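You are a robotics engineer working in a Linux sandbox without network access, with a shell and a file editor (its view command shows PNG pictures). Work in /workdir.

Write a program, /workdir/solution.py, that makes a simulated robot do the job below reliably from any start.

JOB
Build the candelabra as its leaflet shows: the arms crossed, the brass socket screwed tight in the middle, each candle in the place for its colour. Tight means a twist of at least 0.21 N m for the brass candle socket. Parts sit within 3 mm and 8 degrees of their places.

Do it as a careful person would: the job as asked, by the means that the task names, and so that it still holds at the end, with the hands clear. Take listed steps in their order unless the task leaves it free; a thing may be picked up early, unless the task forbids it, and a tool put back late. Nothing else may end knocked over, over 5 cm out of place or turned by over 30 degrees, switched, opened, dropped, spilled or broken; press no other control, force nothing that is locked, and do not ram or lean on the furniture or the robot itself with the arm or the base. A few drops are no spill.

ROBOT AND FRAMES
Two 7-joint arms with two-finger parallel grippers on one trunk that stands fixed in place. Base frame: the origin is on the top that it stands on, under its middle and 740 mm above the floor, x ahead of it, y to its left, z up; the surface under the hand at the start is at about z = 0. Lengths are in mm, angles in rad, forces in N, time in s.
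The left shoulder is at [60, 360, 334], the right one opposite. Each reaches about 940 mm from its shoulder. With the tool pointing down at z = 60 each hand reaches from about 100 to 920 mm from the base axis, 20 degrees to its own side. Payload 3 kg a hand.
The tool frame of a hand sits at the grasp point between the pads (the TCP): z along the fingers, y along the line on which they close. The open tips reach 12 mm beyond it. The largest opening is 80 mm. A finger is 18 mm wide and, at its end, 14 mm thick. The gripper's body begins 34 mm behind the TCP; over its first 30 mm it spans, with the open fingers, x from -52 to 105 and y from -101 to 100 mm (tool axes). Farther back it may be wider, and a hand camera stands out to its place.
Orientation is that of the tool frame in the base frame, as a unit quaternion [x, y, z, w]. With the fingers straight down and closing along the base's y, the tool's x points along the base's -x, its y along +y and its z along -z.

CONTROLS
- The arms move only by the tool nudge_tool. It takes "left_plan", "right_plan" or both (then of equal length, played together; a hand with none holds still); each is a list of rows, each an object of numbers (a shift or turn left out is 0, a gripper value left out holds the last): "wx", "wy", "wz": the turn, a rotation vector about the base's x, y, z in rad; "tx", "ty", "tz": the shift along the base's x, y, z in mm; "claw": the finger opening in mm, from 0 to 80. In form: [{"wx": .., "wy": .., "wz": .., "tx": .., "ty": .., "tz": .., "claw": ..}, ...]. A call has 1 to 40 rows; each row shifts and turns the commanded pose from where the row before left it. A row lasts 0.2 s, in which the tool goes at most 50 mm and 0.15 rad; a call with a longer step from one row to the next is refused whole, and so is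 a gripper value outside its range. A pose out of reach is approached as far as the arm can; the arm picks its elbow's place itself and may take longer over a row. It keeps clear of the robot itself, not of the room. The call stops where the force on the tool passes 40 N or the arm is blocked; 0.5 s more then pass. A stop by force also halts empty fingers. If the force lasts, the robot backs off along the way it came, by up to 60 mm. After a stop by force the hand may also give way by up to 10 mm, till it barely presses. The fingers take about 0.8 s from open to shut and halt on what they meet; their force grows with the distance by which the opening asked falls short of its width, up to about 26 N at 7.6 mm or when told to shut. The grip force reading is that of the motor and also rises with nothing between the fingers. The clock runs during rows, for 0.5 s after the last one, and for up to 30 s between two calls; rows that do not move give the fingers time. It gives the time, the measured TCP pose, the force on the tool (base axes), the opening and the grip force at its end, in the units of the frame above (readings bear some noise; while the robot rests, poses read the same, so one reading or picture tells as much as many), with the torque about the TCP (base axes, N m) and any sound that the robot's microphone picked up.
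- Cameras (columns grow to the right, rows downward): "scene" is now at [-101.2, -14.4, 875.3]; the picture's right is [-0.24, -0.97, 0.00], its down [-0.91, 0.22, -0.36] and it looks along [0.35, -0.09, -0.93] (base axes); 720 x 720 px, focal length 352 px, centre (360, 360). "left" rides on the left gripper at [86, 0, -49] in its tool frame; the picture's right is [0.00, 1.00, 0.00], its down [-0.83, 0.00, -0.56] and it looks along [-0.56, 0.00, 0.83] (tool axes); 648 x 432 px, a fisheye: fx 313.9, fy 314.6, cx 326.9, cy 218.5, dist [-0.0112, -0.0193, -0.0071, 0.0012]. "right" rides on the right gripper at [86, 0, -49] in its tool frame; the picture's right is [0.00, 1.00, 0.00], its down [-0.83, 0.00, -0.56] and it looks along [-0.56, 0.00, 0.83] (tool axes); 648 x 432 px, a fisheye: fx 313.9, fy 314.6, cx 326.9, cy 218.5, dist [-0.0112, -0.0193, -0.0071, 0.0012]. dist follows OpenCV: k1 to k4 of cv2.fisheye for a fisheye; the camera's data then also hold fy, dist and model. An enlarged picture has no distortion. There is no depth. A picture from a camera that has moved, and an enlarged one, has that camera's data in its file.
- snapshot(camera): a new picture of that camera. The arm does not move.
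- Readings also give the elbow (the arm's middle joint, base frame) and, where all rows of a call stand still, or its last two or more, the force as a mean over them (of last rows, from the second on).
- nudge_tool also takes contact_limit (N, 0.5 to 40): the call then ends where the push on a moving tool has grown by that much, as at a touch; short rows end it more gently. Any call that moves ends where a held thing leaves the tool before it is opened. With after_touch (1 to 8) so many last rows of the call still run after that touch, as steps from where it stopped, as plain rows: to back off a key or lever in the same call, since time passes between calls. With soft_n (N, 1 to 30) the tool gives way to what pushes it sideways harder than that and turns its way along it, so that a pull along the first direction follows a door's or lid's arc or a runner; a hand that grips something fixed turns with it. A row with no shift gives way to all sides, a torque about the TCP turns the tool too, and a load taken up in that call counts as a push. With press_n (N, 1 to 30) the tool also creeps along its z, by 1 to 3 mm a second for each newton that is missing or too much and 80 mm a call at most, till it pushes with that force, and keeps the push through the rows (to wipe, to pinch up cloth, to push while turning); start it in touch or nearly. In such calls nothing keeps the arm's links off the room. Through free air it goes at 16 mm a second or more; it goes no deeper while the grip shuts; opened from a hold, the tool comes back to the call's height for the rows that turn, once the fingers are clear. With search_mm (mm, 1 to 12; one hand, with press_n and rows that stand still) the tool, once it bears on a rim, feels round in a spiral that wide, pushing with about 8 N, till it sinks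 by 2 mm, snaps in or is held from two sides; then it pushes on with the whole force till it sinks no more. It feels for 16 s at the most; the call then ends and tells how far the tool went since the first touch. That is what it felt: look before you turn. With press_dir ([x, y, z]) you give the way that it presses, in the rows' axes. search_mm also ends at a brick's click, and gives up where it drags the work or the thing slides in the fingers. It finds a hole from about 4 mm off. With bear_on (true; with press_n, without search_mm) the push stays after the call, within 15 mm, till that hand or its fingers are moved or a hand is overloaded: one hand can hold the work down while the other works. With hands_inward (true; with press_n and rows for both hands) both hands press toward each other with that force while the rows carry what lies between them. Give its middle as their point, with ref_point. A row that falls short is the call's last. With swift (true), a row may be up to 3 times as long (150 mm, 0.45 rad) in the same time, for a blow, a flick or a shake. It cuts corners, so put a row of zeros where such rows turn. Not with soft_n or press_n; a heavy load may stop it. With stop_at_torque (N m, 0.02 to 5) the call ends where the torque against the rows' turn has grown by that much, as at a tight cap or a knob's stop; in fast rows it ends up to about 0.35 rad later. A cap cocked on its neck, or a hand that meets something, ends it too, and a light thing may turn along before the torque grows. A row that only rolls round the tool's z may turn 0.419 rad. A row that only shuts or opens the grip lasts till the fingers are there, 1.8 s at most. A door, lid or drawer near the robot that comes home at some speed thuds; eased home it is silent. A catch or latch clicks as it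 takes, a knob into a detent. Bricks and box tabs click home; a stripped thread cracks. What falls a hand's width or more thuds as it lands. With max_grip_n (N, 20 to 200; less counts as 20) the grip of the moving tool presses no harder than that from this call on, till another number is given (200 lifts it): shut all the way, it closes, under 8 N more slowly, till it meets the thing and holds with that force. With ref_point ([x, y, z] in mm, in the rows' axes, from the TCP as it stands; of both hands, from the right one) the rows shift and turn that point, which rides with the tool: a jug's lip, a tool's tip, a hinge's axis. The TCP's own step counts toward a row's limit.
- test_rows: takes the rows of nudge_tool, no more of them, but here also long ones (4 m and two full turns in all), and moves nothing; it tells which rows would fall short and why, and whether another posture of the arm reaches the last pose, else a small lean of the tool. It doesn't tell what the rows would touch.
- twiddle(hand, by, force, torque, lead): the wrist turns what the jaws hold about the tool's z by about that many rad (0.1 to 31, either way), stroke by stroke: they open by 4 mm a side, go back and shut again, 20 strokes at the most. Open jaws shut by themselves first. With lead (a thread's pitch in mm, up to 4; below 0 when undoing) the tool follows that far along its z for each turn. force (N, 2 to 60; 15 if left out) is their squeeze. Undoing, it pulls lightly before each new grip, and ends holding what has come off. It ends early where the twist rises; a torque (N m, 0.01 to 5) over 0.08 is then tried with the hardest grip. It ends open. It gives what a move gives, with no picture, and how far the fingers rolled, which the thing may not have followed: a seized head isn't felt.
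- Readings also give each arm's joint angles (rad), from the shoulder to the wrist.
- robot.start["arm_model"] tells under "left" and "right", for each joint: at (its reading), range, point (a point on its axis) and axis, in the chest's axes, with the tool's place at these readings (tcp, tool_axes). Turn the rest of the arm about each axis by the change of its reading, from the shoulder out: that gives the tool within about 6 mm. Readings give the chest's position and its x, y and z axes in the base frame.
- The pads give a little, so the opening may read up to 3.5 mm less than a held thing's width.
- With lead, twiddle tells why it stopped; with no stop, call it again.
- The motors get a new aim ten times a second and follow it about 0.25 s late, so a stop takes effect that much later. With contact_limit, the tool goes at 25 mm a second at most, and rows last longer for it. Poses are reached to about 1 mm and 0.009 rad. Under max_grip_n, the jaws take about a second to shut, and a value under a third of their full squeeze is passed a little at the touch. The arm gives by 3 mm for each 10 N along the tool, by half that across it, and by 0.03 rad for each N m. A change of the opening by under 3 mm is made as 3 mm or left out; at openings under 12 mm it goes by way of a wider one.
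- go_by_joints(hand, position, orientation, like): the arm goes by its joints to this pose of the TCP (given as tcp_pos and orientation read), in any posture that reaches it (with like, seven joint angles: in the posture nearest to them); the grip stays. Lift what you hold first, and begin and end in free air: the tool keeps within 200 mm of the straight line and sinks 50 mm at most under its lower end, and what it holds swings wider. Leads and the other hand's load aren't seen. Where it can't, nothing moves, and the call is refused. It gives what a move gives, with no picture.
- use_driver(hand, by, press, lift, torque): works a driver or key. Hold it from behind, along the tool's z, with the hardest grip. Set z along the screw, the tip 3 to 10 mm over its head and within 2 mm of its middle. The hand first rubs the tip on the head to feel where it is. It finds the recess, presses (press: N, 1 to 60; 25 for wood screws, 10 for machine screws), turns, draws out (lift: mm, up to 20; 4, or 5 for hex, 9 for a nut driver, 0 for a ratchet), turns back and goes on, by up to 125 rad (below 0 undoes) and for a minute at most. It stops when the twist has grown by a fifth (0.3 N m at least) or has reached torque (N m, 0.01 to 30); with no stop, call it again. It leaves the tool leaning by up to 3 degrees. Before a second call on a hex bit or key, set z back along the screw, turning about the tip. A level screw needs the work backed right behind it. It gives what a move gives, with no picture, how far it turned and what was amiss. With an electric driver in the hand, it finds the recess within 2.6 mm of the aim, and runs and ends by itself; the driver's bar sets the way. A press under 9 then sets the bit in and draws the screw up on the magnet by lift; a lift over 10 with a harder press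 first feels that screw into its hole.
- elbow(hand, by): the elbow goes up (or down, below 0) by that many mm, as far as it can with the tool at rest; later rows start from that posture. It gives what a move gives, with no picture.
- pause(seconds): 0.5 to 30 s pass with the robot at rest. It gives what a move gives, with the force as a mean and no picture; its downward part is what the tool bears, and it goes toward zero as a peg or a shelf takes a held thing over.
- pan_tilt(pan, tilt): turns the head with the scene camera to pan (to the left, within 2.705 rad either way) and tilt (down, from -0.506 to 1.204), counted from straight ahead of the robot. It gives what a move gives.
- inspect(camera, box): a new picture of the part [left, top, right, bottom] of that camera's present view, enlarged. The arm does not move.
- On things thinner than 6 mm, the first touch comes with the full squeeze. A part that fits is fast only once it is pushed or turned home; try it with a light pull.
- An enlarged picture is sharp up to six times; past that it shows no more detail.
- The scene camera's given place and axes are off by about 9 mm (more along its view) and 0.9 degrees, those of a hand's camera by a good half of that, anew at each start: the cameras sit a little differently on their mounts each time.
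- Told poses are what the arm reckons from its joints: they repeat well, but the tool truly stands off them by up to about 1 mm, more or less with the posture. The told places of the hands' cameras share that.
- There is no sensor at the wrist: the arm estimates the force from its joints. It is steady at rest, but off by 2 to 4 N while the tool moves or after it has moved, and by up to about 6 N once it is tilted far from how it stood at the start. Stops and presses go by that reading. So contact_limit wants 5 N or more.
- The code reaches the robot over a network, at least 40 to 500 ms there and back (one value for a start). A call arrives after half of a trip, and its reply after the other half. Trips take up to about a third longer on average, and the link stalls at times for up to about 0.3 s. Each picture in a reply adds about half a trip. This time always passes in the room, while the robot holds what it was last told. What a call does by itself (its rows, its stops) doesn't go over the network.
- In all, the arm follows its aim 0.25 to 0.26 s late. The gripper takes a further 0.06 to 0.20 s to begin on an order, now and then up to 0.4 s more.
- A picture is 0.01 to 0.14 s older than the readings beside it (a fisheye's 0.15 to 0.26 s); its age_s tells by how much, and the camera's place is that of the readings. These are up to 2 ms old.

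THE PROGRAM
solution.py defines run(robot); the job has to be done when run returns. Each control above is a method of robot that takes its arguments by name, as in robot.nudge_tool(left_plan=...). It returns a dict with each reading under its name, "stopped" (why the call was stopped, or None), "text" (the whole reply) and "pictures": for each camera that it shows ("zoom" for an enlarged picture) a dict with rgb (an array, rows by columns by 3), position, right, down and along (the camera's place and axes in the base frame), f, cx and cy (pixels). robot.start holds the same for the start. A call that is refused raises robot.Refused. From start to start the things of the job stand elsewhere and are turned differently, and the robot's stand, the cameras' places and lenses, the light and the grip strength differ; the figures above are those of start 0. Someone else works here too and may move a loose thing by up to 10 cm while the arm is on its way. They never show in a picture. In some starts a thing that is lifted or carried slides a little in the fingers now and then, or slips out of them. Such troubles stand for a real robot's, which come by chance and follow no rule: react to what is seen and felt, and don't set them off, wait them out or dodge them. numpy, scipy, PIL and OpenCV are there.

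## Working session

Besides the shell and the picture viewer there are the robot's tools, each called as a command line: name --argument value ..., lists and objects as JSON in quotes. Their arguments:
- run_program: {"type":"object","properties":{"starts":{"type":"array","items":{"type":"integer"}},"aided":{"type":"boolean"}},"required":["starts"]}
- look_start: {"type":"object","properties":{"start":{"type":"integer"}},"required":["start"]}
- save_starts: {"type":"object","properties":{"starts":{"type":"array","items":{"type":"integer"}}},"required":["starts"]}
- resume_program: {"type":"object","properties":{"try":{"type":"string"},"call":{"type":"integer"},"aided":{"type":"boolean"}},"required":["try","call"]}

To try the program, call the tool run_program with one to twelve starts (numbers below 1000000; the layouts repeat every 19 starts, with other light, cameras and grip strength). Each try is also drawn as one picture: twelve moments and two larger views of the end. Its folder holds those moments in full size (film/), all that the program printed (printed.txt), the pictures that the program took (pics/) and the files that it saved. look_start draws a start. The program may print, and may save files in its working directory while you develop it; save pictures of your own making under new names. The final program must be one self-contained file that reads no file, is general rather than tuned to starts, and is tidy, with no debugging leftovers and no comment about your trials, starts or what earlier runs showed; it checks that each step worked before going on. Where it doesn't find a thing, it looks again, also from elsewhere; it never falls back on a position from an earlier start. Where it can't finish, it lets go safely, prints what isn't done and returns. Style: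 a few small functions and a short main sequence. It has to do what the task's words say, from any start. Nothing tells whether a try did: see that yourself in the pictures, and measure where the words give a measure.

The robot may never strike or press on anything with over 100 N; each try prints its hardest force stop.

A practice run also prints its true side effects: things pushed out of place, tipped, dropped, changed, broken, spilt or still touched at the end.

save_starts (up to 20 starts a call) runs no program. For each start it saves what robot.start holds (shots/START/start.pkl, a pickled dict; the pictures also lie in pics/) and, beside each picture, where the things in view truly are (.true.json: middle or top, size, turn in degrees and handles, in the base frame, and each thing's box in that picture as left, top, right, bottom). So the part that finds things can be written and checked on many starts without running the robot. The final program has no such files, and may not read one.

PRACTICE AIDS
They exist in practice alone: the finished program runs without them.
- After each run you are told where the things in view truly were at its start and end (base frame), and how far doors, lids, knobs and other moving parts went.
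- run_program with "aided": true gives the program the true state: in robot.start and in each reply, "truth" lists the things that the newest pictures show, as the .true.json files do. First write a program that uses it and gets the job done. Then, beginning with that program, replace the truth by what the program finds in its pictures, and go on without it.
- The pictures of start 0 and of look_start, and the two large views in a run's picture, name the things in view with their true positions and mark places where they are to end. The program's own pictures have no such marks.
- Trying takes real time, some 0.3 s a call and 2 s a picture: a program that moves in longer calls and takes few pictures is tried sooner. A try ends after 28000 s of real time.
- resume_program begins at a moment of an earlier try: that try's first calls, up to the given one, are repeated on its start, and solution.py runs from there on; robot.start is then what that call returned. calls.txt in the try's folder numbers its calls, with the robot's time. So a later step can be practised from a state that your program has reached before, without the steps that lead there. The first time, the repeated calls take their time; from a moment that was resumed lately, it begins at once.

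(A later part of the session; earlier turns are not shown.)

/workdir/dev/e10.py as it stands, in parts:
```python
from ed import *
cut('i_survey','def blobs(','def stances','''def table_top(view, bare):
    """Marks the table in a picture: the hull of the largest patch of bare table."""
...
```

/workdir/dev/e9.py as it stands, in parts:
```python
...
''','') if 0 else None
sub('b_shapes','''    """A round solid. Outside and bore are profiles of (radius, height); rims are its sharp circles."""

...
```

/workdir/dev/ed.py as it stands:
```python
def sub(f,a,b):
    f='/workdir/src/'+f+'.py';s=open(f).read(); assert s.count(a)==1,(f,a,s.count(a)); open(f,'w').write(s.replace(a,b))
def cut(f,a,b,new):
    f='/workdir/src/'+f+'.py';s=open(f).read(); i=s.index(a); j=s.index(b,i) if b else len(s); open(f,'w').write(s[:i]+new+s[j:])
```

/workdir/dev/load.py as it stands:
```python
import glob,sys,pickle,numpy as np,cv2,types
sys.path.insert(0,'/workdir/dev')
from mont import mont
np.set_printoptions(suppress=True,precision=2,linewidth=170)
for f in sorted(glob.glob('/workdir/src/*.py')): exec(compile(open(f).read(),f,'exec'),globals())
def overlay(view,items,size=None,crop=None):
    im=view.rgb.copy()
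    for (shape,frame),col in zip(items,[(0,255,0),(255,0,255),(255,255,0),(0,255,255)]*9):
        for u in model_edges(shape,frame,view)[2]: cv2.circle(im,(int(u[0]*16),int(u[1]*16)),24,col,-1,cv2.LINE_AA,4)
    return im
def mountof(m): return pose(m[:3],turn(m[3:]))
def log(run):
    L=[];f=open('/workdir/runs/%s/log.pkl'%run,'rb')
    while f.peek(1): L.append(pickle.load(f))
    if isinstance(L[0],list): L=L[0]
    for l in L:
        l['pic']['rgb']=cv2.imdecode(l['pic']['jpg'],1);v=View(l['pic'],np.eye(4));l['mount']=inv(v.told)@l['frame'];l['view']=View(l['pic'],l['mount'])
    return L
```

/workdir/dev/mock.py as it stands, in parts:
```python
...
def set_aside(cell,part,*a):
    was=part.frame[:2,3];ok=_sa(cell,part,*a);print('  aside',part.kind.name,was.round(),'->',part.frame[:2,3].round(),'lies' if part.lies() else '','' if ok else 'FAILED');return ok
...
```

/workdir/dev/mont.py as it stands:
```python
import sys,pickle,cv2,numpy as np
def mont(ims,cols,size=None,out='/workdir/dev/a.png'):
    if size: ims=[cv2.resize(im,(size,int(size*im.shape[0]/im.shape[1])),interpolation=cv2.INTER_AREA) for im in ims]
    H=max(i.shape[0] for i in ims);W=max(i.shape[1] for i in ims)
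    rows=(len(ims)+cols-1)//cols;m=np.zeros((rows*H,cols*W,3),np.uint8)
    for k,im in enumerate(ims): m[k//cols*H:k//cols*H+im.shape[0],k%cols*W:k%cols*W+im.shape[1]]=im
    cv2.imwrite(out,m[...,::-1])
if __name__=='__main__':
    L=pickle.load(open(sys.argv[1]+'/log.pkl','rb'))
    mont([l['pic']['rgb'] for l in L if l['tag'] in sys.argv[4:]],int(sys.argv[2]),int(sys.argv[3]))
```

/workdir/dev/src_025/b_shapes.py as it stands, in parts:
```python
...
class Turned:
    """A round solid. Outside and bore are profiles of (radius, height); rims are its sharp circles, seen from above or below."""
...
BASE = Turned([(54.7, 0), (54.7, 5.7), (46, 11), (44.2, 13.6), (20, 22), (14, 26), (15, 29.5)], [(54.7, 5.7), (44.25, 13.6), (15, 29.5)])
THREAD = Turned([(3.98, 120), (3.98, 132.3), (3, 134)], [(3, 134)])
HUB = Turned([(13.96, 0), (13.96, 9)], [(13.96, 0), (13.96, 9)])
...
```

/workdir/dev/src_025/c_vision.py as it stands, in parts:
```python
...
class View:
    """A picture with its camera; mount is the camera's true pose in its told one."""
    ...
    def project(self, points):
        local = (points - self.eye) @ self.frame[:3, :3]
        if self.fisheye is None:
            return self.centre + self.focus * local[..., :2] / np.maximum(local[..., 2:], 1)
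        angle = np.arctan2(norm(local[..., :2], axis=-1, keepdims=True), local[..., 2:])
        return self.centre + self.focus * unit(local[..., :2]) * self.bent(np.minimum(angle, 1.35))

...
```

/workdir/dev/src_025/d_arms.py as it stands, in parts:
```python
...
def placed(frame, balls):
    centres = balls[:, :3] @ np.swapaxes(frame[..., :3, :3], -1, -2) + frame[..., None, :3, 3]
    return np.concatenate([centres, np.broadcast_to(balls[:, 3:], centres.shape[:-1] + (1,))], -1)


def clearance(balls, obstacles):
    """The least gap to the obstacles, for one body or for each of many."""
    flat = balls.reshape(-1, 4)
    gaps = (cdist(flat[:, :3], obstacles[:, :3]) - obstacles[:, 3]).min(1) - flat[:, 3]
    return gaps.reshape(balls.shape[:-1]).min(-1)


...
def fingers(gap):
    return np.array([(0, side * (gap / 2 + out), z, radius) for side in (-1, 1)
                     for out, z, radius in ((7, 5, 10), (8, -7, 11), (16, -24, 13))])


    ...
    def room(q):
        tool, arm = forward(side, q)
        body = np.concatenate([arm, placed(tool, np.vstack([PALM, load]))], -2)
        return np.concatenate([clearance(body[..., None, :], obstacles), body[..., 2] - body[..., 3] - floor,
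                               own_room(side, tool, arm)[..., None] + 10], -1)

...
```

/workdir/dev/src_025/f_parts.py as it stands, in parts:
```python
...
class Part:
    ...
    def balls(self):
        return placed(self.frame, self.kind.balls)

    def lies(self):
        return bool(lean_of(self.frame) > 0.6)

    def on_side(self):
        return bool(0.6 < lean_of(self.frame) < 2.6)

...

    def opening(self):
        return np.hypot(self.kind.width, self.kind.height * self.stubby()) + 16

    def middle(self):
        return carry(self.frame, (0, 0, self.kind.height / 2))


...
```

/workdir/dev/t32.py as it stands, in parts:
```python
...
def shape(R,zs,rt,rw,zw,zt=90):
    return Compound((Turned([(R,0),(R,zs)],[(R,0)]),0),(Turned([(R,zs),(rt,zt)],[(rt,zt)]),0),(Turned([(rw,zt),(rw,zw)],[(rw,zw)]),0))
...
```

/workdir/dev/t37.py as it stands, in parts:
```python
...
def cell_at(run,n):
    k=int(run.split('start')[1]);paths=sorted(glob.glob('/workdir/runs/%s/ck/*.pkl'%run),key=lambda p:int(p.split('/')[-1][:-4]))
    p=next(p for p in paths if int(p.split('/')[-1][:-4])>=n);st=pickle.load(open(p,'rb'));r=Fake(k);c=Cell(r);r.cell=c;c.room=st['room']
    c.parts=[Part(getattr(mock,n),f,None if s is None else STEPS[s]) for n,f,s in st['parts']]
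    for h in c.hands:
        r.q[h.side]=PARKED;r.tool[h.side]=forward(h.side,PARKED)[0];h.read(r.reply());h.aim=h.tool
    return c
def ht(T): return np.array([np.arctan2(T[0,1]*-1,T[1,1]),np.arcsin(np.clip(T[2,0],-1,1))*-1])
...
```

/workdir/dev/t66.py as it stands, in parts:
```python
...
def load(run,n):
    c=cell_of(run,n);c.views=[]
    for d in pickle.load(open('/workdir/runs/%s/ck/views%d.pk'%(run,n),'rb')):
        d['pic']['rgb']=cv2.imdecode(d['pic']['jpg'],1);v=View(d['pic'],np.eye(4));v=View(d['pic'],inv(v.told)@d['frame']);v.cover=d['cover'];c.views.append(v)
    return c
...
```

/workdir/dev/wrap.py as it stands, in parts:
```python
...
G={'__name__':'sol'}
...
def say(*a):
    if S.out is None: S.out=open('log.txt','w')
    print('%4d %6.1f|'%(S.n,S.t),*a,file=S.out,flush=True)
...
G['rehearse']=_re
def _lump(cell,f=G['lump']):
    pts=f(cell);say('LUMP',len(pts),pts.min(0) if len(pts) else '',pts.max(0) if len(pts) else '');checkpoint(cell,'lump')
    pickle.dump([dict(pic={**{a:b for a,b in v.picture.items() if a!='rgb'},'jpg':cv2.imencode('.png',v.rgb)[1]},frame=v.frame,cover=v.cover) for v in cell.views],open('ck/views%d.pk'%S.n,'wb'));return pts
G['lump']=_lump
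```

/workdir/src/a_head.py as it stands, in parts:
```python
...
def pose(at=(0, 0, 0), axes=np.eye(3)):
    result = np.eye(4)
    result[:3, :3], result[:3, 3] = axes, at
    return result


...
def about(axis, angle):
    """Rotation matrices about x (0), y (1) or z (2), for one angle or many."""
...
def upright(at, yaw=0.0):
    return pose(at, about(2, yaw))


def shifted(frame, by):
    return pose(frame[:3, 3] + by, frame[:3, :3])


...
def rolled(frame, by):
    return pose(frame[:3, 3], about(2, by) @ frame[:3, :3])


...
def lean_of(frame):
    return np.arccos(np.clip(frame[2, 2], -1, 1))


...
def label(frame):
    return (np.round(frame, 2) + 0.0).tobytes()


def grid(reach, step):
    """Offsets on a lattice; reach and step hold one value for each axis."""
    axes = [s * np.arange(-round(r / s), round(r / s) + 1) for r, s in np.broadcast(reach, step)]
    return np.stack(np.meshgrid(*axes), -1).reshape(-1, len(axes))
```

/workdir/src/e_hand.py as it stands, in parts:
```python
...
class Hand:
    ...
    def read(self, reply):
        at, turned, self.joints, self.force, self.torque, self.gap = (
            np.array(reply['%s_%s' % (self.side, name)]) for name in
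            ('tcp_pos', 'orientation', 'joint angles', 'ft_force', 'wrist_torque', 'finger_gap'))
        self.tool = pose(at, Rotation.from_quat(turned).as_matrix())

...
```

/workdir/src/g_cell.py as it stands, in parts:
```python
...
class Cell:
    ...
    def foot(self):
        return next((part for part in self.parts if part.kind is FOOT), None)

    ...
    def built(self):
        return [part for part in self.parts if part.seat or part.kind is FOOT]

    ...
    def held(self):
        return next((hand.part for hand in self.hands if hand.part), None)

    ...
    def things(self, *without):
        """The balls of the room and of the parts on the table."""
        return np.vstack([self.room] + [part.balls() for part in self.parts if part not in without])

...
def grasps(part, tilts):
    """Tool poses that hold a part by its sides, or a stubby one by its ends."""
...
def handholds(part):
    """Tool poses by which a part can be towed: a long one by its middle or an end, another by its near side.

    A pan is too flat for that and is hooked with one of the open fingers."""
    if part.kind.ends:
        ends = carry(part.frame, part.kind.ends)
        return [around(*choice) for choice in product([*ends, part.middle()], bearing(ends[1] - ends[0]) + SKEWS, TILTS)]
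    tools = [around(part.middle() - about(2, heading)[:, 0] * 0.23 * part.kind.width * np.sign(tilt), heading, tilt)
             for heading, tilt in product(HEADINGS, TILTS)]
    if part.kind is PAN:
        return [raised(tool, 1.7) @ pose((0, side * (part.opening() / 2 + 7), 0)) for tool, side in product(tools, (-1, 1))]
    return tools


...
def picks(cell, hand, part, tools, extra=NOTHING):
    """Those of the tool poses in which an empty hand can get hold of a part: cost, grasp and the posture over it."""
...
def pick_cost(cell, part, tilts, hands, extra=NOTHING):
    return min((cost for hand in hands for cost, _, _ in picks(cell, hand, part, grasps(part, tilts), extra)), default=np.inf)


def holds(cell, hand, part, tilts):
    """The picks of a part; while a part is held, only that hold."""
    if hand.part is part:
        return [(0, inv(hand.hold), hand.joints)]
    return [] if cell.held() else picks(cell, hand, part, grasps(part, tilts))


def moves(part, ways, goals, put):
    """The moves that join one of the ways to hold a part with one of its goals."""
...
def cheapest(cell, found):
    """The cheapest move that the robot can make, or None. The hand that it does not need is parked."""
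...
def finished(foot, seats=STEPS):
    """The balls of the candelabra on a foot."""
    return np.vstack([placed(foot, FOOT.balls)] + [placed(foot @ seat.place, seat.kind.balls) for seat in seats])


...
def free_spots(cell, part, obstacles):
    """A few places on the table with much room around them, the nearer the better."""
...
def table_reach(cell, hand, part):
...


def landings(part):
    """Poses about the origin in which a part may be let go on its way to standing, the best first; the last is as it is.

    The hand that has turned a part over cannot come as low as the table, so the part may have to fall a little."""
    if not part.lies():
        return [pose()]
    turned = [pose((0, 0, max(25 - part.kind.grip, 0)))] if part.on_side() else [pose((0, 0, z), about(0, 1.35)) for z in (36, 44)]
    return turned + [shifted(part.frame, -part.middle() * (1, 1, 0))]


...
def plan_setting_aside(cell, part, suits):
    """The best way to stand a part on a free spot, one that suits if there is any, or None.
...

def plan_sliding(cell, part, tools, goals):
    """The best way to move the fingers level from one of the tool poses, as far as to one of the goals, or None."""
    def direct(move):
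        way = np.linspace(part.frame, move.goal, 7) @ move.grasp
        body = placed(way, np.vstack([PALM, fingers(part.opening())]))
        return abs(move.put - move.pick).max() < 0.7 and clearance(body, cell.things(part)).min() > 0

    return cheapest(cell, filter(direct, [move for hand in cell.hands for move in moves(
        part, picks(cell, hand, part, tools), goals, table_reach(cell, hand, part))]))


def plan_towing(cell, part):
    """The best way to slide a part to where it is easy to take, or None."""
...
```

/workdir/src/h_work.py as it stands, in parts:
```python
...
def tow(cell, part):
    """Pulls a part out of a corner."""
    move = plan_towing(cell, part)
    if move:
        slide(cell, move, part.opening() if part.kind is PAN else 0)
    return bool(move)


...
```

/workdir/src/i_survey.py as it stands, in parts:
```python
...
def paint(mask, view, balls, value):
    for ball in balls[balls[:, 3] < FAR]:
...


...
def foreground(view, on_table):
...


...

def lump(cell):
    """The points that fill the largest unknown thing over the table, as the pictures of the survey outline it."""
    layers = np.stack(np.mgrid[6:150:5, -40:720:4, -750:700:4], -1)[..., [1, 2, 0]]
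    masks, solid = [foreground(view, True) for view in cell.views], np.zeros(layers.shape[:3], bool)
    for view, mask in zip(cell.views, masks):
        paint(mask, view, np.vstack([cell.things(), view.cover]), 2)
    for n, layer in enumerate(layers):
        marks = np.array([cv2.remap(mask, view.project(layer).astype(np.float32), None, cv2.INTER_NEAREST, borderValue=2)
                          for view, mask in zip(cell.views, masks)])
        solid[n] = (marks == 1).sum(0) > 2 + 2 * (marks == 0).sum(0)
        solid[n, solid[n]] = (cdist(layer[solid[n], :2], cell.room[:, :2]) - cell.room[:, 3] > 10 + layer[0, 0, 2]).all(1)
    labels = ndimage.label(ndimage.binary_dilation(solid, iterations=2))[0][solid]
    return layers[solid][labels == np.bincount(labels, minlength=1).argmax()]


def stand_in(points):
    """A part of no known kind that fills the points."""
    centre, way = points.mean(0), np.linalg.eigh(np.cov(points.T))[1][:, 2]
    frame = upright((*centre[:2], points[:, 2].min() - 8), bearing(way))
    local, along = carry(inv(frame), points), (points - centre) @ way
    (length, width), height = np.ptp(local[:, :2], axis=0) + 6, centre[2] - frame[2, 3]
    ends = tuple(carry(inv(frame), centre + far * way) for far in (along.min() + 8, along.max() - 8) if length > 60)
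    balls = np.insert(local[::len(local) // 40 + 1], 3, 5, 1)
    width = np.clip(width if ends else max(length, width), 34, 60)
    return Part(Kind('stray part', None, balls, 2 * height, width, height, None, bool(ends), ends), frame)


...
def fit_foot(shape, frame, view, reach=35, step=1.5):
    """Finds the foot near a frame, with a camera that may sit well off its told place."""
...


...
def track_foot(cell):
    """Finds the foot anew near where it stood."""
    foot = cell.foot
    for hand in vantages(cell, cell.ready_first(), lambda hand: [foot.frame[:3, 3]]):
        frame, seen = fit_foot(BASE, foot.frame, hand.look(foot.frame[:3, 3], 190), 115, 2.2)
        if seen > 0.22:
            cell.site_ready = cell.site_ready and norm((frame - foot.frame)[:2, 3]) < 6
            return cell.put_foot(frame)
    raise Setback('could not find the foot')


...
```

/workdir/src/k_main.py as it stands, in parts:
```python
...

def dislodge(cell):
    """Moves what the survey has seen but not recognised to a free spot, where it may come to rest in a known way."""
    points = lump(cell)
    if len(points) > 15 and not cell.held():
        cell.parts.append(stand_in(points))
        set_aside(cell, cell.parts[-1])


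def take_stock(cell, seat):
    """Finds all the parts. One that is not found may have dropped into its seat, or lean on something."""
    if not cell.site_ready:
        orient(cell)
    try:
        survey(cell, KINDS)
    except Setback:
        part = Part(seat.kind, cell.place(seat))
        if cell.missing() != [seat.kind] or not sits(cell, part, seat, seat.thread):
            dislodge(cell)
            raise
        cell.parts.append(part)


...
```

View /workdir/dev/a.png

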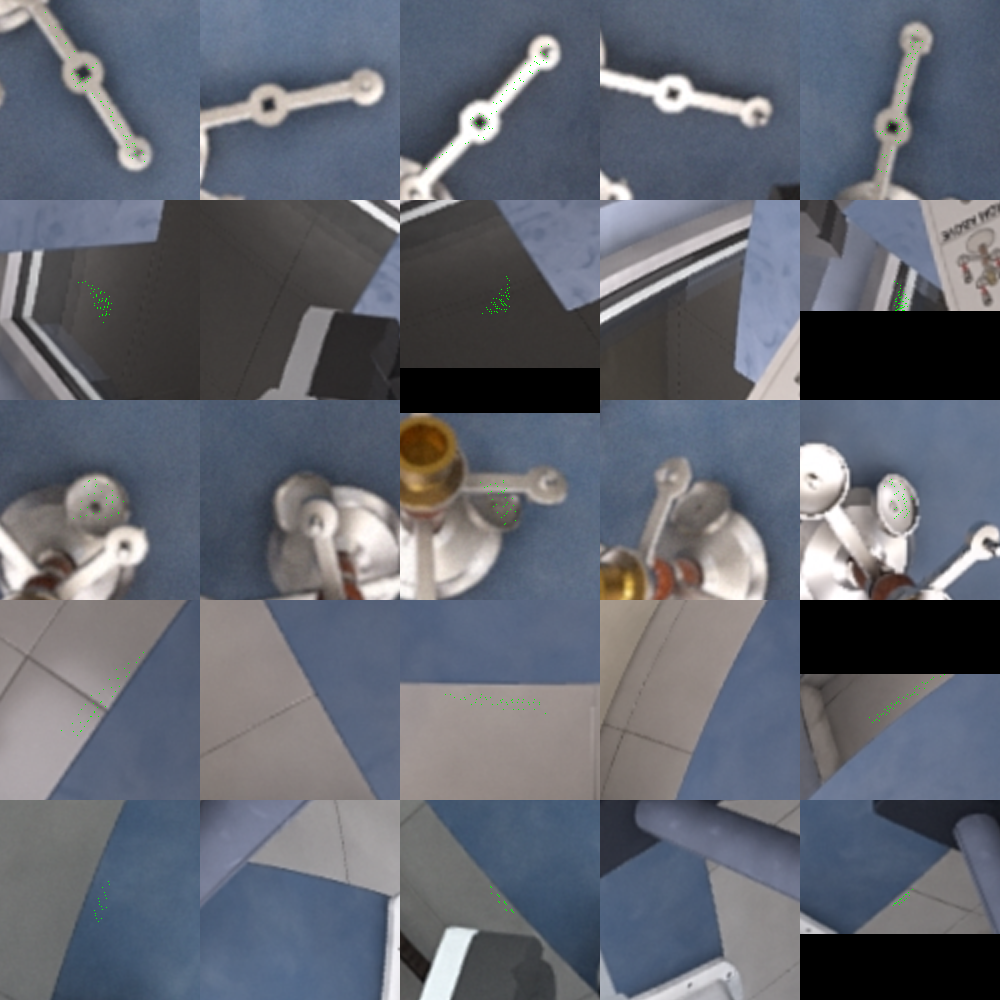

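```bash
cd /workdir/dev; ./w 026_start16 255 460 120 | grep -E "locate"; ./w 026_start3 296 335 120 | grep -E "locate|nudge|by=" | head -8; echo; ./w 026_start7 1153 1182 120 | grep orient_arm; ./w 026_start16 1376 1406 120 | grep orient_arm; echo; ./w 026_start9 706 713 250; cat ovm.py
```

```text
273 fit locate LONG_ARM [401.41 51.67 16.43] yaw 1.599 lean 2.180 moved [0.94 -0.28 -0.17] seen 0.41
308 fit locate LONG_ARM [401.3 51.68 16.7] yaw 1.594 lean 2.180 moved [-0.95 -0.93 0.1] seen 0.35
360 fit locate LONG_ARM [402.03 53.82 16.39] yaw 1.600 lean 2.180 moved [0.14 -0.01 -0.21] seen 0.36
446 fit locate LONG_ARM [401.21 51.77 16.71] yaw 1.602 lean 2.180 moved [-0.51 -2.05 0.11] seen 0.44
310 fit locate LONG_ARM [319.57 -100.22 16.67] yaw 0.393 lean 2.180 moved [-1.76 0.47 0.07] seen 0.44
311 r by=[-1.76 0.47 -27.93] -> [321.4 -103.3 53.5] F [0.0 0.6 -0.1] gap 43.9 0.0 
312 r cl=10 by=[0. 0. -22.] -> [321.1 -102.9 31.4] F [-0.2 0.5 1.1] gap 43.9 0.0 
314 r cl=15 by=[-14.3 38.34 0.93] -> [307.5 -64.3 32.5] F [-0.5 -0.6 1.2] gap 43.9 0.1 
316 r by=[0. 0. 49.] -> [307.4 -64.5 81.3] F [0.9 -0.9 0.2] gap 43.9 0.0 

1161 fit orient_arm LONG_ARM [459.21 196.68 63.9] yaw 0.176 moved [2.92 -0.58 0.] seen 0.19
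1165 fit orient_arm LONG_ARM [452.7 201.07 64.13] yaw 0.332 moved [-3.59 3.81 0.23] seen 0.13
1169 fit orient_arm LONG_ARM [454.54 194.15 63.81] yaw -0.393 moved [-1.75 -3.11 -0.09] seen 0.13
1173 fit orient_arm LONG_ARM [457.27 197.55 63.84] yaw 0.633 moved [0.98 0.29 -0.06] seen 0.08
1177 fit orient_arm LONG_ARM [456.8 194.7 63.9] yaw 1.165 moved [0.51 -2.56 -0.] seen 0.13
1181 fit orient_arm LONG_ARM [459.9 198.56 63.59] yaw 0.586 moved [3.61 1.3 -0.31] seen 0.22
1384 fit orient_arm LONG_ARM [324.69 -102.7 63.91] yaw 2.260 moved [-2.38 -3.22 0.01] seen 0.10
1388 fit orient_arm LONG_ARM [324.64 -101.34 63.88] yaw 2.399 moved [-2.43 -1.86 -0.02] seen 0.08
1392 fit orient_arm LONG_ARM [325.42 -100.02 63.87] yaw 2.286 moved [-1.65 -0.54 -0.03] seen 0.10
1396 fit orient_arm LONG_ARM [324.79 -103.53 63.77] yaw 2.265 moved [-2.28 -4.04 -0.13] seen 0.12
1400 fit orient_arm LONG_ARM [328.45 -96.64 63.9] yaw 1.863 moved [1.39 2.84 0.] seen 0.06
1405 fit orient_arm LONG_ARM [324.75 -98.79 64.02] yaw 2.290 moved [-2.32 0.7 0.12] seen 0.13

706 r claw=62.0 -> [133.0 22.8 169.5] F [2.1 -0.9 -2.8] gap 61.6 0.1 
707 go_by r [132.52 23.15 279.71] -> [132.6 23.6 279.7] F [2.6 0.7 -2.8] gap 61.6 0.0 q [-0.56 0.94 2.04 2.58 -0.86 1.27 -1.22] 
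708 go_by r [441.97 -296.99 114.25] -> [441.4 -296.7 114.2] F [2.9 0.1 -3.1] gap 61.6 0.0 q [-1.48 0.34 1.47 2.76 -1.76 0.43 -0.81] 
709 go right {'position': [102.04 -522.19 114.0]} REFUSED it found no way there; nothing moved
710 go_by r [317.51 -495.51 87.27] -> [316.9 -496.2 86.9] F [4.4 -0.1 -1.8] gap 61.6 0.0 q [-1.96 0.09 1.18 2.85 -2.23 0.04 -0.6] 
711 go right {'position': [102.04 -522.19 114.0]} REFUSED it found no way there; nothing moved
712 r by=[-215.47 -26.68 26.73 0.22 0.19 -0.47] -> [192.1 -531.9 96.5] F [1.6 -3.6 -3.9] gap 61.6 0.0 right hand out of reach approached as far as the arm can: row 5 (row 5: the arm would meet the robot's body; short by 9.0 mm and 0.017 rad)
712 PRINT Setback: the right arm did not get through
712 RECOVER 
712 CHECKPOINT 712 recover
import sys,glob,cv2
from mont import mont
run,a,b=sys.argv[1],int(sys.argv[2]),int(sys.argv[3]);fs=[f for f in sorted(glob.glob('/workdir/runs/%s/ov/*.jpg'%run)) if a<=int(f.split('/')[-1][:4])<=b][:12]
mont([cv2.imread(f)[...,::-1] for f in fs],4 if len(fs)>6 else 3,480 if len(fs)>6 else 600)
```

```bash
cd /workdir/runs; python - <<'E'
import glob,re,collections
import numpy as np
R=collections.defaultdict(list)
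for f in sorted(glob.glob('/workdir/runs/02[0-6]_*/log.txt')):
    step=-1;rec=False
    for l in open(f):
        if '| FILL' in l: step=int(l.split('FILL')[1].split()[0]);rec=False
        if 'RECOVER' in l: rec=True
        if rec and 'fit fit_foot' in l:
            m=np.array(re.search(r'moved \[([^\]]*)\]',l).group(1).split(),float);s=float(l.split('seen')[1]);d=np.hypot(*m[:2])
            if d>8 or s<.25: print(f.split('/')[3],l.split()[0],'step',step,'moved %.0f'%d,s)
            else: R[step//4].append(s)
        if 'orient' in l: rec=False
for k in sorted(R): print(k*4,len(R[k]),np.percentile(R[k],[0,10,50,100]))
E
cd ../dev; python ovm.py 026_start7 1154 1158; cp a.png b.png;  python - <<'E'
import glob,cv2
from mont import mont
fs=[f for r,a,b in(('026_start7',1140,1158),('026_start16',1376,1382)) for f in sorted(glob.glob('/workdir/runs/%s/ov/*.jpg'%r)) if a<=int(f.split('/')[-1][:4])<=b]
print(fs)
mont([cv2.imread(f)[...,::-1] for f in fs if 1][:6],3,400)
E
```

```text
021_start39 1056 step 18 moved 117 0.28
021_start39 1104 step 18 moved 117 0.3
021_start40 728 step 12 moved 8 0.36
024_start124 43 step -1 moved 12 0.58
026_start16 1380 step 17 moved 144 0.29
026_start16 1409 step 17 moved 145 0.39
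026_start7 36 step -1 moved 96 0.65
026_start7 44 step -1 moved 10 0.58
026_start7 1157 step 14 moved 113 0.32
-4 23 [0.48 0.54 0.6  0.72]
0 142 [0.25 0.48 0.56 0.71]
4 49 [0.3  0.33 0.38 0.46]
8 61 [0.28 0.3  0.36 0.41]
12 130 [0.25 0.29 0.34 0.44]
16 17 [0.27 0.29 0.32 0.36]
['/workdir/runs/026_start7/ov/1143_200.jpg', '/workdir/runs/026_start7/ov/1147_201.jpg', '/workdir/runs/026_start7/ov/1148_202.jpg', '/workdir/runs/026_start7/ov/1157_203.jpg', '/workdir/runs/026_start16/ov/1380_280.jpg']
```

View /workdir/dev/a.png

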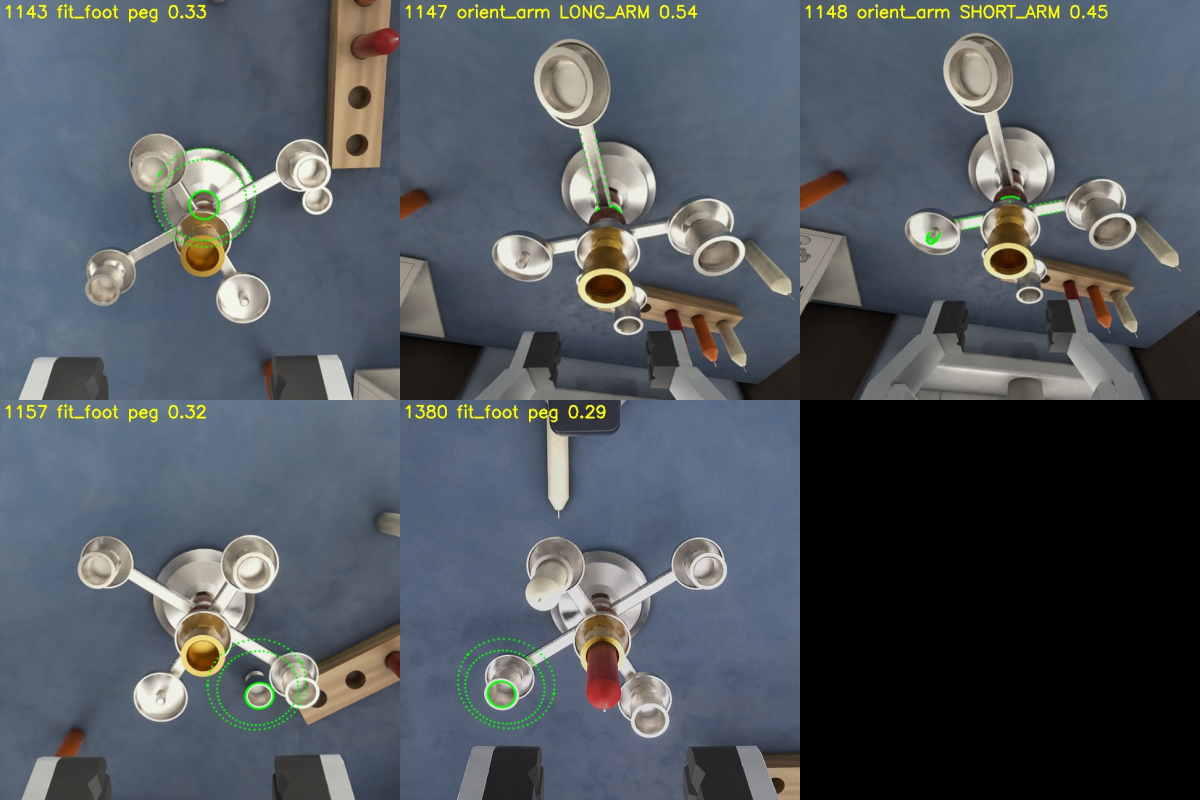

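```bash
cd /workdir/dev; cat > t67.py <<'E'
from load import *
import os,time
SK=Turned(BASE.outside.T,[(54.7, 5.7), (44.25, 13.6)])
out=[]
runs=[os.path.basename(os.path.dirname(f)) for f in sorted(glob.glob('/workdir/runs/02[1-6]_*/log.pkl'))][int(sys.argv[1])::2]
for run in runs:
    txt=open('/workdir/runs/%s/log.txt'%run).read().split('\n');want={};step=-1;rec=False
    for l in txt:
        if '| FILL' in l: step=int(l.split('FILL')[1].split()[0]);rec=False
        if 'RECOVER' in l: rec=True
        if 'orient' in l: rec=False
        if rec and 'fit fit_foot' in l and step>=7: want[int(l.split('pic')[1].split()[0])]=step
    if not want: continue
    f=open('/workdir/runs/%s/log.pkl'%run,'rb');good=None;n=0
    while f.peek(1):
        l=pickle.load(f)
        if l['tag']=='orient_arm' and l['seen']>.35: good=l['T']*1;good[2,3]=0
        if l['tag']!='fit_foot' or l['pic']['n'] not in want or good is None: continue
        n+=1
        if n>4 and norm((l['T']-good)[:2,3])<10: continue
        l['pic']['rgb']=cv2.imdecode(l['pic']['jpg'],1);v=View(l['pic'],np.eye(4));v=View(l['pic'],inv(v.told)@l['frame'])
        offs=grid((115,115,0),2.2);sl=(9,9,9,.015,.015,0)
        T,s=fit(SK,[good],v,offs,sl,blur_mm=2.2/1.5,coarse=(2.5,1.8,1.3))
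        F,sf=fit(SK,[good],v,offs[norm(offs,axis=1)>25],sl,blur_mm=2.2/1.5,coarse=(2.5,1.8,1.3))
        out.append((run,l['pic']['n'],want[l['pic']['n']],norm((T-good)[:2,3]),s,sf,norm((F-good)[:2,3])))
for o in out:
    if o[3]>3 or o[4]<o[5]+.08 and o[6]>8: print('%s %d step %d off %.1f seen %.2f false %.2f at %.0f'%o)
A=np.array([o[2:] for o in out]);print(len(A),'true',np.percentile(A[:,2],[0,5,50,100]),'false',np.percentile(A[A[:,4]>8,3],[50,95,100]))
E
(OMP_NUM_THREADS=1 python t67.py 0 > o1.txt 2>&1 & OMP_NUM_THREADS=1 python t67.py 1 > o2.txt 2>&1; wait); cat o1.txt o2.txt
```

```text
021_start40 728 step 12 off 16.4 seen 0.39 false 0.13 at 25
021_start42 810 step 15 off 7.9 seen 0.35 false 0.15 at 51
026_start16 1380 step 17 off 4.2 seen 0.34 false 0.12 at 92
026_start5 718 step 7 off 3.9 seen 0.45 false 0.15 at 83
026_start5 742 step 7 off 3.3 seen 0.40 false 0.13 at 52
026_start5 766 step 7 off 3.0 seen 0.43 false 0.15 at 83
026_start5 806 step 7 off 3.5 seen 0.47 false 0.14 at 82
51 true [0.32 0.34 0.41 0.51] false [0.13 0.15 0.17]
021_start47 703 step 15 off 13.8 seen 0.42 false 0.13 at 24
021_start47 812 step 15 off 3.7 seen 0.44 false 0.16 at 54
65 true [0.28 0.33 0.41 0.49] false [0.13 0.17 0.17]
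```

```bash
cd /workdir/dev; python - <<'E'
s=open('t67.py').read()
a=s.index("        T,s=fit(SK");b=len(s)
s=s[:a]+'''        if norm((l['T']-l['guess'])[:2,3])<20 and norm((good-l['guess'])[:2,3])<20: good=l['guess']
        else: continue
        r=[norm((l['T']-good)[:2,3]),l['seen']]
        for sl in((9,9,9,.015,.015,0),(9,9,1.5,.003,.003,0)):
            T,s=fit(SK,[good],v,grid((30,30,0),2.2),sl,blur_mm=2.2/1.5,coarse=(2.5,1.8,1.3));r+=[norm((T-good)[:2,3]),s]
        out.append(r)
        if max(r[::2])>4: print(run,l['pic']['n'],np.array(r))
print(np.percentile(out,[0,50,90,100],axis=0))
'''
open('t68.py','w').write(s)
E
(OMP_NUM_THREADS=1 python t68.py 0 > o1.txt 2>&1 & OMP_NUM_THREADS=1 python t68.py 1 > o2.txt 2>&1; wait); cat o1.txt o2.txt
```

```text
021_start40 728 [8.18 0.36 8.33 0.39 8.27 0.39]
026_start5 718 [4.57 0.42 4.54 0.47 4.54 0.46]
[[0.2  0.29 0.26 0.33 0.17 0.33]
 [0.86 0.35 0.86 0.4  0.85 0.4 ]
 [1.8  0.38 1.83 0.46 1.82 0.44]
 [8.18 0.42 8.33 0.47 8.27 0.47]]
[[0.07 0.25 0.12 0.31 0.1  0.31]
 [1.01 0.35 1.05 0.41 0.97 0.39]
 [2.11 0.39 2.1  0.45 2.09 0.44]
 [2.63 0.41 2.62 0.48 2.63 0.47]]
```

```bash
cd /workdir/runs; python - <<'E'
import glob,re,collections
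import numpy as np
R=collections.defaultdict(list)
for f in sorted(glob.glob('/workdir/runs/02[0-6]_*/log.txt')):
    for l in open(f):
        if 'fit locate' in l:
            k=l.split('locate')[1].split()[0];lean=float(l.split('lean')[1].split()[0]);s=float(l.split('seen')[1])
            R[k,round(lean,1) if lean>.5 else 0].append(s)
for k in sorted(R): print(k,len(R[k]),'median',np.median(R[k]).round(2),[s for s in sorted(R[k]) if s<.5][:22])
E
```

```text
('BRASS_SOCKET', 0) 108 median 0.76 [0.0]
('BRASS_SOCKET', 1.6) 100 median 0.54 [0.0, 0.03, 0.44, 0.45, 0.46, 0.46, 0.46, 0.46, 0.47, 0.49, 0.49, 0.49, 0.49, 0.49]
('COLLAR', 0) 70 median 0.74 []
('FOOT', 0) 12 median 0.54 [0.45, 0.46, 0.46]
('LONG_ARM', 0) 93 median 0.61 [0.03, 0.15, 0.43, 0.46, 0.46, 0.47, 0.47, 0.48, 0.48]
('LONG_ARM', 2.2) 5 median 0.41 [0.35, 0.36, 0.41, 0.44, 0.44]
('LONG_BEAD', 0) 63 median 0.71 [0.03, 0.05]
('ORANGE', 0) 236 median 0.63 [0.28, 0.29, 0.3, 0.32, 0.32, 0.32, 0.32, 0.32, 0.32, 0.32, 0.33, 0.33, 0.34, 0.34, 0.34, 0.34, 0.34, 0.34, 0.34, 0.35, 0.35, 0.35]
('PAN', 0) 361 median 0.79 [0.0, 0.0, 0.0, 0.02, 0.23, 0.3]
('PAN', 1.6) 3 median 0.07 [0.03, 0.07, 0.15]
('PAN', 3.1) 33 median 0.5 [0.24, 0.26, 0.27, 0.28, 0.29, 0.29, 0.29, 0.29, 0.3, 0.31, 0.33, 0.39, 0.4, 0.4, 0.42, 0.47]
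('ROUND_BEAD', 0) 66 median 0.77 [0.0, 0.0]
('SHORT_ARM', 0) 82 median 0.54 [0.03, 0.37, 0.41, 0.44, 0.45, 0.45, 0.46, 0.46, 0.46, 0.46, 0.47, 0.48, 0.48, 0.48, 0.48, 0.48, 0.49, 0.49, 0.49, 0.49, 0.49, 0.49]
('SHORT_ARM', 2.2) 1 median 0.06 [0.06]
('SILVER_SOCKET', 0) 201 median 0.69 [0.03]
('SILVER_SOCKET', 1.6) 25 median 0.55 [0.3, 0.34, 0.41, 0.42, 0.44, 0.44, 0.47, 0.47]
```

```bash
cd /workdir/runs; grep -H "fit locate" 02[3-6]_*/log.txt | awk '$NF<0.46' | sed 's/\/log.txt//; s/  */ /g; s/ [0-9.]*| fit locate//; s/ pic [0-9]*//; s/ yaw [-0-9.]*//; s/\.[0-9]*\([] ]\)/\1/g' | cut -c1-110; grep -n "0.42" ../dev/src_023/*.py ../dev/sol_019.py | head -3
```

```text
023_start103: 245 ROUND_BEAD [-4 76 -0 ] lean 0 moved [-10 -11 -0 ] seen 0.00
023_start103:1109 SILVER_SOCKET [ 383 -337 13] lean 1 moved [ 0 -1 -0] seen 0.42
023_start110: 322 SHORT_ARM [312 309 -0] lean 0 moved [ 1 -0 -0] seen 0.41
023_start95: 129 PAN [ 204 -342 -0 ] lean 0 moved [ 2 -6 -0 ] seen 0.00
023_start95: 189 BRASS_SOCKET [348 338 14] lean 1 moved [ 0 0 -0] seen 0.45
023_start98: 250 BRASS_SOCKET [401 387 15 ] lean 1 moved [12 2 -0 ] seen 0.03
024_start120: 410 PAN [ 403 -250 -0 ] lean 0 moved [-7 9 -0 ] seen 0.00
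024_start120: 653 PAN [396 -89 -0] lean 0 moved [ 0 2 -0] seen 0.30
024_start120: 705 PAN [396 -90 -0] lean 0 moved [-0 1 -0] seen 0.23
024_start124: 345 SHORT_ARM [325 73 0] lean 0 moved [ -8 -13 0] seen 0.03
024_start127: 283 LONG_BEAD [501 -93 -0] lean 0 moved [12 -2 -0] seen 0.03
024_start128: 357 SHORT_ARM [531 339 -0] lean 0 moved [ 1 -0 -0] seen 0.45
024_start131: 193 ROUND_BEAD [173 172 -0 ] lean 0 moved [-12 -12 -0 ] seen 0.00
026_start16: 273 LONG_ARM [401 51 16] lean 2 moved [ 0 -0 -0] seen 0.41
026_start16: 308 LONG_ARM [401 51 16 ] lean 2 moved [-0 -0 0 ] seen 0.35
026_start16: 360 LONG_ARM [402 53 16] lean 2 moved [ 0 -0 -0] seen 0.36
026_start16: 446 LONG_ARM [401 51 16] lean 2 moved [-0 -2 0] seen 0.44
026_start3: 310 LONG_ARM [ 319 -100 16] lean 2 moved [-1 0 0] seen 0.44
026_start3: 650 SHORT_ARM [ 511 -651 16] lean 2 moved [-4 -1 -0] seen 0.06
026_start6: 256 LONG_ARM [193 218 0] lean 0 moved [ 3 -12 0] seen 0.15
026_start9: 140 PAN [ 175 -442 -0 ] lean 0 moved [11 4 -0 ] seen 0.00
026_start9: 266 LONG_ARM [295 -31 0] lean 0 moved [0 0 0] seen 0.43
026_start9: 312 SHORT_ARM [536 48 -0] lean 0 moved [ 0 -0 -0] seen 0.44
../dev/src_023/h_work.py:24:    if seen < 0.42:
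```

```bash
cd /workdir/dev; python - <<'E'
from ed import *
sub('h_work','if seen < 0.42:','if seen < (0.4 if kind is PAN else 0.3):')
sub('b_shapes','''THREAD = ''','''SKIRT = Turned(BASE.outside.T, [(54.7, 5.7), (44.25, 13.6)])
THREAD = ''')
sub('i_survey','fit_foot(BASE, foot.frame, hand.look','fit_foot(SKIRT, foot.frame, hand.look')
sub('g_cell','for z in (36, 44)]','for z in (48, 58)]')
sub('g_cell','''    A pan is too flat for that and is hooked with one of the open fingers."""''','''    An upright pan is hooked with one of the open fingers."""''')
sub('g_cell','''    if part.kind is PAN:
        return [raised''','''    if part.hooks():
        return [raised''')
sub('h_work','part.opening() if part.kind is PAN else 0','part.opening() * part.hooks()')
sub('f_parts','''    def opening(self):''','''    def hooks(self):
        return self.kind is PAN and not self.lies()

    def opening(self):''')
cut('i_survey','def lump','def stand_in','''def lumps(cell):
    """Clouds of points that fill unknown things over the table, as the pictures of the survey outline them."""
    layers = np.stack(np.mgrid[6:150:5, -40:720:4, -750:700:4], -1)[..., [1, 2, 0]]
    masks, solid = [foreground(view, True) for view in cell.views], np.zeros(layers.shape[:3], bool)
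    for view, mask in zip(cell.views, masks):
        paint(mask, view, np.vstack([cell.things(), view.cover]), 2)
    for n, layer in enumerate(layers):
        marks = np.array([cv2.remap(mask, view.project(layer).astype(np.float32), None, cv2.INTER_NEAREST, borderValue=2)
                          for view, mask in zip(cell.views, masks)])
        solid[n] = (marks == 1).sum(0) > 2 + 2 * (marks == 0).sum(0)
        solid[n, solid[n]] = (cdist(layer[solid[n], :2], cell.room[:, :2]) - cell.room[:, 3] > 10 + layer[0, 0, 2]).all(1)
    labels = ndimage.label(ndimage.binary_dilation(solid, iterations=2))[0][solid]
    return [layers[solid][labels == number] for number, size in Counter(labels).most_common() if size > 15]


''')
cut('k_main','def dislodge','def take_stock','''def dislodge(cell):
    """Takes something unknown that leans on a known part to a free spot, where it may come to rest in a known way."""
    for stray in map(stand_in, lumps(cell)):
        if not cell.held() and any(clearance(stray.balls(), part.balls()) < 20 for part in cell.parts):
            cell.parts.append(stray)
            return set_aside(cell, stray)


''')
s=open('wrap.py').read()
s=s.replace("def _lump(cell,f=G['lump']):\n    pts=f(cell);say('LUMP',len(pts),pts.min(0) if len(pts) else '',pts.max(0) if len(pts) else '')","def _lump(cell,f=G['lumps']):\n    pts=f(cell);say('LUMP',[(len(p),*p.mean(0).astype(int).tolist()) for p in pts[:4]])").replace("G['lump']=_lump","G['lumps']=_lump")
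open('wrap.py','w').write(s)
E
cat > t69.py <<'E'
import t37,mock,time,sys
from mock import *
for run,n,at in(('026_start13',834,(546,-179)),('026_start11',543,(284,-207)),('026_start6',845,(240,15)),('026_start5',736,(275,-114)),('024_start120',760,(396,-89)),('026_start7',1098,(455,197)),('026_start16',1318,(44,-28))):
    c=t37.cell_at(run,n);p=min(c.parts,key=lambda p:norm(p.middle()[:2]-at));t=time.time()
    if run=='024_start120': p.frame=pose((396,-89,9),about(0,np.pi))
    print(run,p.kind.name,p.middle().round(),'lean %.1f'%lean_of(p.frame),'pick %.1f'%pick_cost(c,p,TILTS,c.hands))
    m=plan_setting_aside(c,p,lambda f:True);print('  aside',m and (m.hand.side,round(float(m.cost),1),t37.ht(p.frame@m.grasp),t37.ht(m.goal@m.grasp),m.goal[:3,3],lean_of(m.goal)),'%.0f s'%(time.time()-t))
    m=plan_towing(c,p);print('  tow',m and (m.hand.side,round(float(m.cost),1),t37.ht(p.frame@m.grasp),m.goal[:3,3]),'%.0f s'%(time.time()-t))
E
OMP_NUM_THREADS=1 timeout 560 python -u t69.py
```

```text
026_start13 drip pan [ 547. -180.    5.] lean 3.1 pick 3.6
  aside ('right', 4.4, array([ 1.31, -0.5 ]), array([ 1.31, -0.5 ]), array([310.  , 180.  ,   9.62]), np.float64(3.1415926325163688)) 20 s
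  tow ('right', 6.0, array([ 1.05, -0.5 ]), array([ 546.87, -110.47,    9.62])) 22 s
026_start11 drip pan [ 283. -206.    5.] lean 3.1 pick 1.5
  aside ('left', 2.4, array([-0.52, -0.25]), array([ 1.05, -0.25]), array([470.  ,  20.  ,   9.26]), np.float64(3.141592653589793)) 15 s
  tow ('left', 3.0, array([-0.52,  0.  ]), array([ 283.14, -276.49,    9.26])) 18 s
026_start6 drip pan [240.  14.   5.] lean 3.1 pick 2.3
  aside ('right', 3.2, array([ 2.36, -0.5 ]), array([ 0.79, -0.5 ]), array([290.  , 160.  ,   9.12]), np.float64(3.141592638688632)) 12 s
  tow ('right', 3.2, array([ 2.36, -0.5 ]), array([239.95,  83.89,   9.12])) 17 s
026_start5 drip pan [ 280. -110.    5.] lean 3.1 pick 2.3
  aside ('left', 4.5, array([ 2.09, -0.25]), array([-0.52, -0.25]), array([190. , -80. ,   9.1]), np.float64(3.1415926325163688)) 13 s
  tow ('right', 4.0, array([ 2.09, -0.7 ]), array([ 210.25, -109.52,    9.1 ])) 18 s
024_start120 drip pan [396. -89.   4.] lean 3.1 pick 1.1
  aside ('left', 1.6, array([-0.52, -0.25]), array([-0.52, -0.25]), array([550., -40.,   9.]), np.float64(3.141592653589793)) 27 s
  tow ('left', 1.8, array([-0.79, -0.25]), array([466., -89.,   9.])) 36 s
026_start7 silver socket [456. 198.  20.] lean 0.0 pick inf
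  aside None 0 s
  tow None 4 s
026_start16 cream candle [ 88. -29.  11.] lean 1.6 pick inf
  aside None 0 s
  tow None 0 s
```

```bash
cd /workdir/dev; cat > t70.py <<'E'
import t37,mock,time,sys
from mock import *
for run,n,at,to in(('026_start11',543,(284,-207),(470,20)),('026_start6',845,(240,15),(290,160)),('024_start120',760,(396,-89),(550,-40))):
    c=t37.cell_at(run,n);p=min(c.parts,key=lambda p:norm(p.middle()[:2]-at));t=time.time()
    for xy in at,to:
        p.frame=pose((*xy,9),about(0,np.pi))
        print(run,xy,[(tl,[len(picks(c,h,p,grasps(p,[tl]))) for h in c.hands]) for tl in(-.7,-.8,-.9,-1.05)])
    m=plan_setting_aside(c,p,lambda f:True);print('  aside',m and (m.hand.side,round(float(m.cost),1),t37.ht(p.frame@m.grasp),t37.ht(m.goal@m.grasp),m.goal[:3,3],lean_of(m.goal)),'%.0f s'%(time.time()-t))
E
OMP_NUM_THREADS=1 timeout 560 python -u t70.py
```

```text
026_start11 (284, -207) [(-0.7, [5, 4]), (-0.8, [0, 0]), (-0.9, [0, 0]), (-1.05, [0, 0])]
026_start11 (470, 20) [(-0.7, [15, 15]), (-0.8, [8, 8]), (-0.9, [2, 4]), (-1.05, [0, 0])]
  aside ('left', 7.2, array([1.57, 0.5 ]), array([ 0.79, -1.29]), array([470.,  20.,  48.]), np.float64(1.35)) 2 s
026_start6 (240, 15) [(-0.7, [3, 3]), (-0.8, [3, 2]), (-0.9, [1, 2]), (-1.05, [0, 0])]
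026_start6 (290, 160) [(-0.7, [22, 22]), (-0.8, [13, 15]), (-0.9, [4, 6]), (-1.05, [0, 0])]
  aside ('right', 0.8, array([ 0.79, -0.  ]), array([ 1.31, -0.  ]), array([290., 160.,   9.]), np.float64(3.141592653589793)) 16 s
024_start120 (396, -89) [(-0.7, [8, 8]), (-0.8, [8, 8]), (-0.9, [7, 3]), (-1.05, [0, 0])]
024_start120 (550, -40) [(-0.7, [12, 10]), (-0.8, [7, 8]), (-0.9, [4, 3]), (-1.05, [0, 0])]
  aside ('right', 7.0, array([1.57, 0.5 ]), array([-2.36, -1.29]), array([550., -40.,  48.]), np.float64(1.35)) 2 s
```

```bash
cd /workdir/dev; python - <<'E'
from ed import *
cut('g_cell','def landings','def plan_sliding','''def landings(part, spot):
    """The poses over a spot in which a part may be let go on its way to standing.

    The hand that has turned a part cannot come as low as the table, so the part may have to fall a little."""
    if not part.lies() or part.on_side():
        poses = [pose(spot + (0, 0, part.lies() * max(25 - part.kind.grip, 0)))]
    else:
        poses = [pose(spot + (0, 0, 57), about(0, 1.35) @ about(2, spin)) for spin in HEADINGS]
    return [rolled(frame, yaw) for frame in poses for yaw in HEADINGS]


def stands_up(cell, part, limit):
    """Tells whether a hand can stand a lying part up on the spot at less than this cost."""
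    goals = landings(part, part.middle() * (1, 1, 0))
    return any(move.cost < limit for hand in cell.hands
               for move in moves(part, picks(cell, hand, part, grasps(part, TILTS)), goals, table_reach(cell, hand, part)))


def plan_setting_aside(cell, part, suits):
    """The best way to stand a part on a free spot, one that suits if there is any, or None.

    A lying part that cannot be stood up as it lies is laid down where it can be."""
    kind = part.kind
    ways = {hand: holds(cell, hand, part, TILTS) for hand in cell.hands}
    obstacles = np.vstack([cell.things(*cell.built()) if part is cell.foot else cell.things(part)]
                          + [finished(cell.foot.frame, STEPS[:4])] * (part is not cell.foot))
    spots = list(free_spots(cell, part, obstacles)) * any(ways.values())
    for choosy, lying, spot in product((True, False), {False, part.lies()}, spots):
        laid = shifted(part.frame, spot - part.middle() * (1, 1, 0))
        goals = [rolled(laid, yaw) for yaw in HEADINGS[::2]] if lying else landings(part, spot)
        goals = [goal for goal in goals if clearance(placed(goal, kind.balls), obstacles) > 8]
        if goals and (not choosy or suits(upright(spot))):
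            goals = [goal for goal in goals if not lying or stands_up(cell, Part(kind, goal), 7 if choosy else 10)]
            move = cheapest(cell, [move for hand in cell.hands for move in moves(part, ways[hand], goals, table_reach(cell, hand, part))])
            if move:
                return move


''')
sub('g_cell','{False, part.lies()}','sorted({False, part.lies()})')
E
sed -i "s/,('026_start7',1098,(455,197)),('026_start16',1318,(44,-28))//; /plan_towing/d" t69.py;  OMP_NUM_THREADS=1 timeout 560 python -u t69.py
```

```text
026_start13 drip pan [ 547. -180.    5.] lean 3.1 pick 3.6
  aside ('right', 9.3, array([ 1.31, -0.9 ]), array([-1.83,  0.89]), array([570., -80.,  57.]), np.float64(1.35)) 1 s
026_start11 drip pan [ 283. -206.    5.] lean 3.1 pick 1.5
  aside ('left', 6.1, array([2.88, 0.5 ]), array([ 0.79, -1.29]), array([470.,  20.,  57.]), np.float64(1.35)) 1 s
026_start6 drip pan [240.  14.   5.] lean 3.1 pick 2.3
  aside ('right', 6.8, array([-0.79,  0.5 ]), array([ 3.14, -1.29]), array([290., 160.,  57.]), np.float64(1.35)) 1 s
026_start5 drip pan [ 280. -110.    5.] lean 3.1 pick 2.3
  aside ('right', 5.8, array([ 2.62, -0.9 ]), array([-2.88,  0.89]), array([190., -80.,  57.]), np.float64(1.35)) 1 s
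024_start120 drip pan [396. -89.   4.] lean 3.1 pick 1.1
  aside ('left', 5.4, array([-0.26, -0.9 ]), array([-1.83,  0.89]), array([490., -80.,  57.]), np.float64(1.35)) 1 s
```

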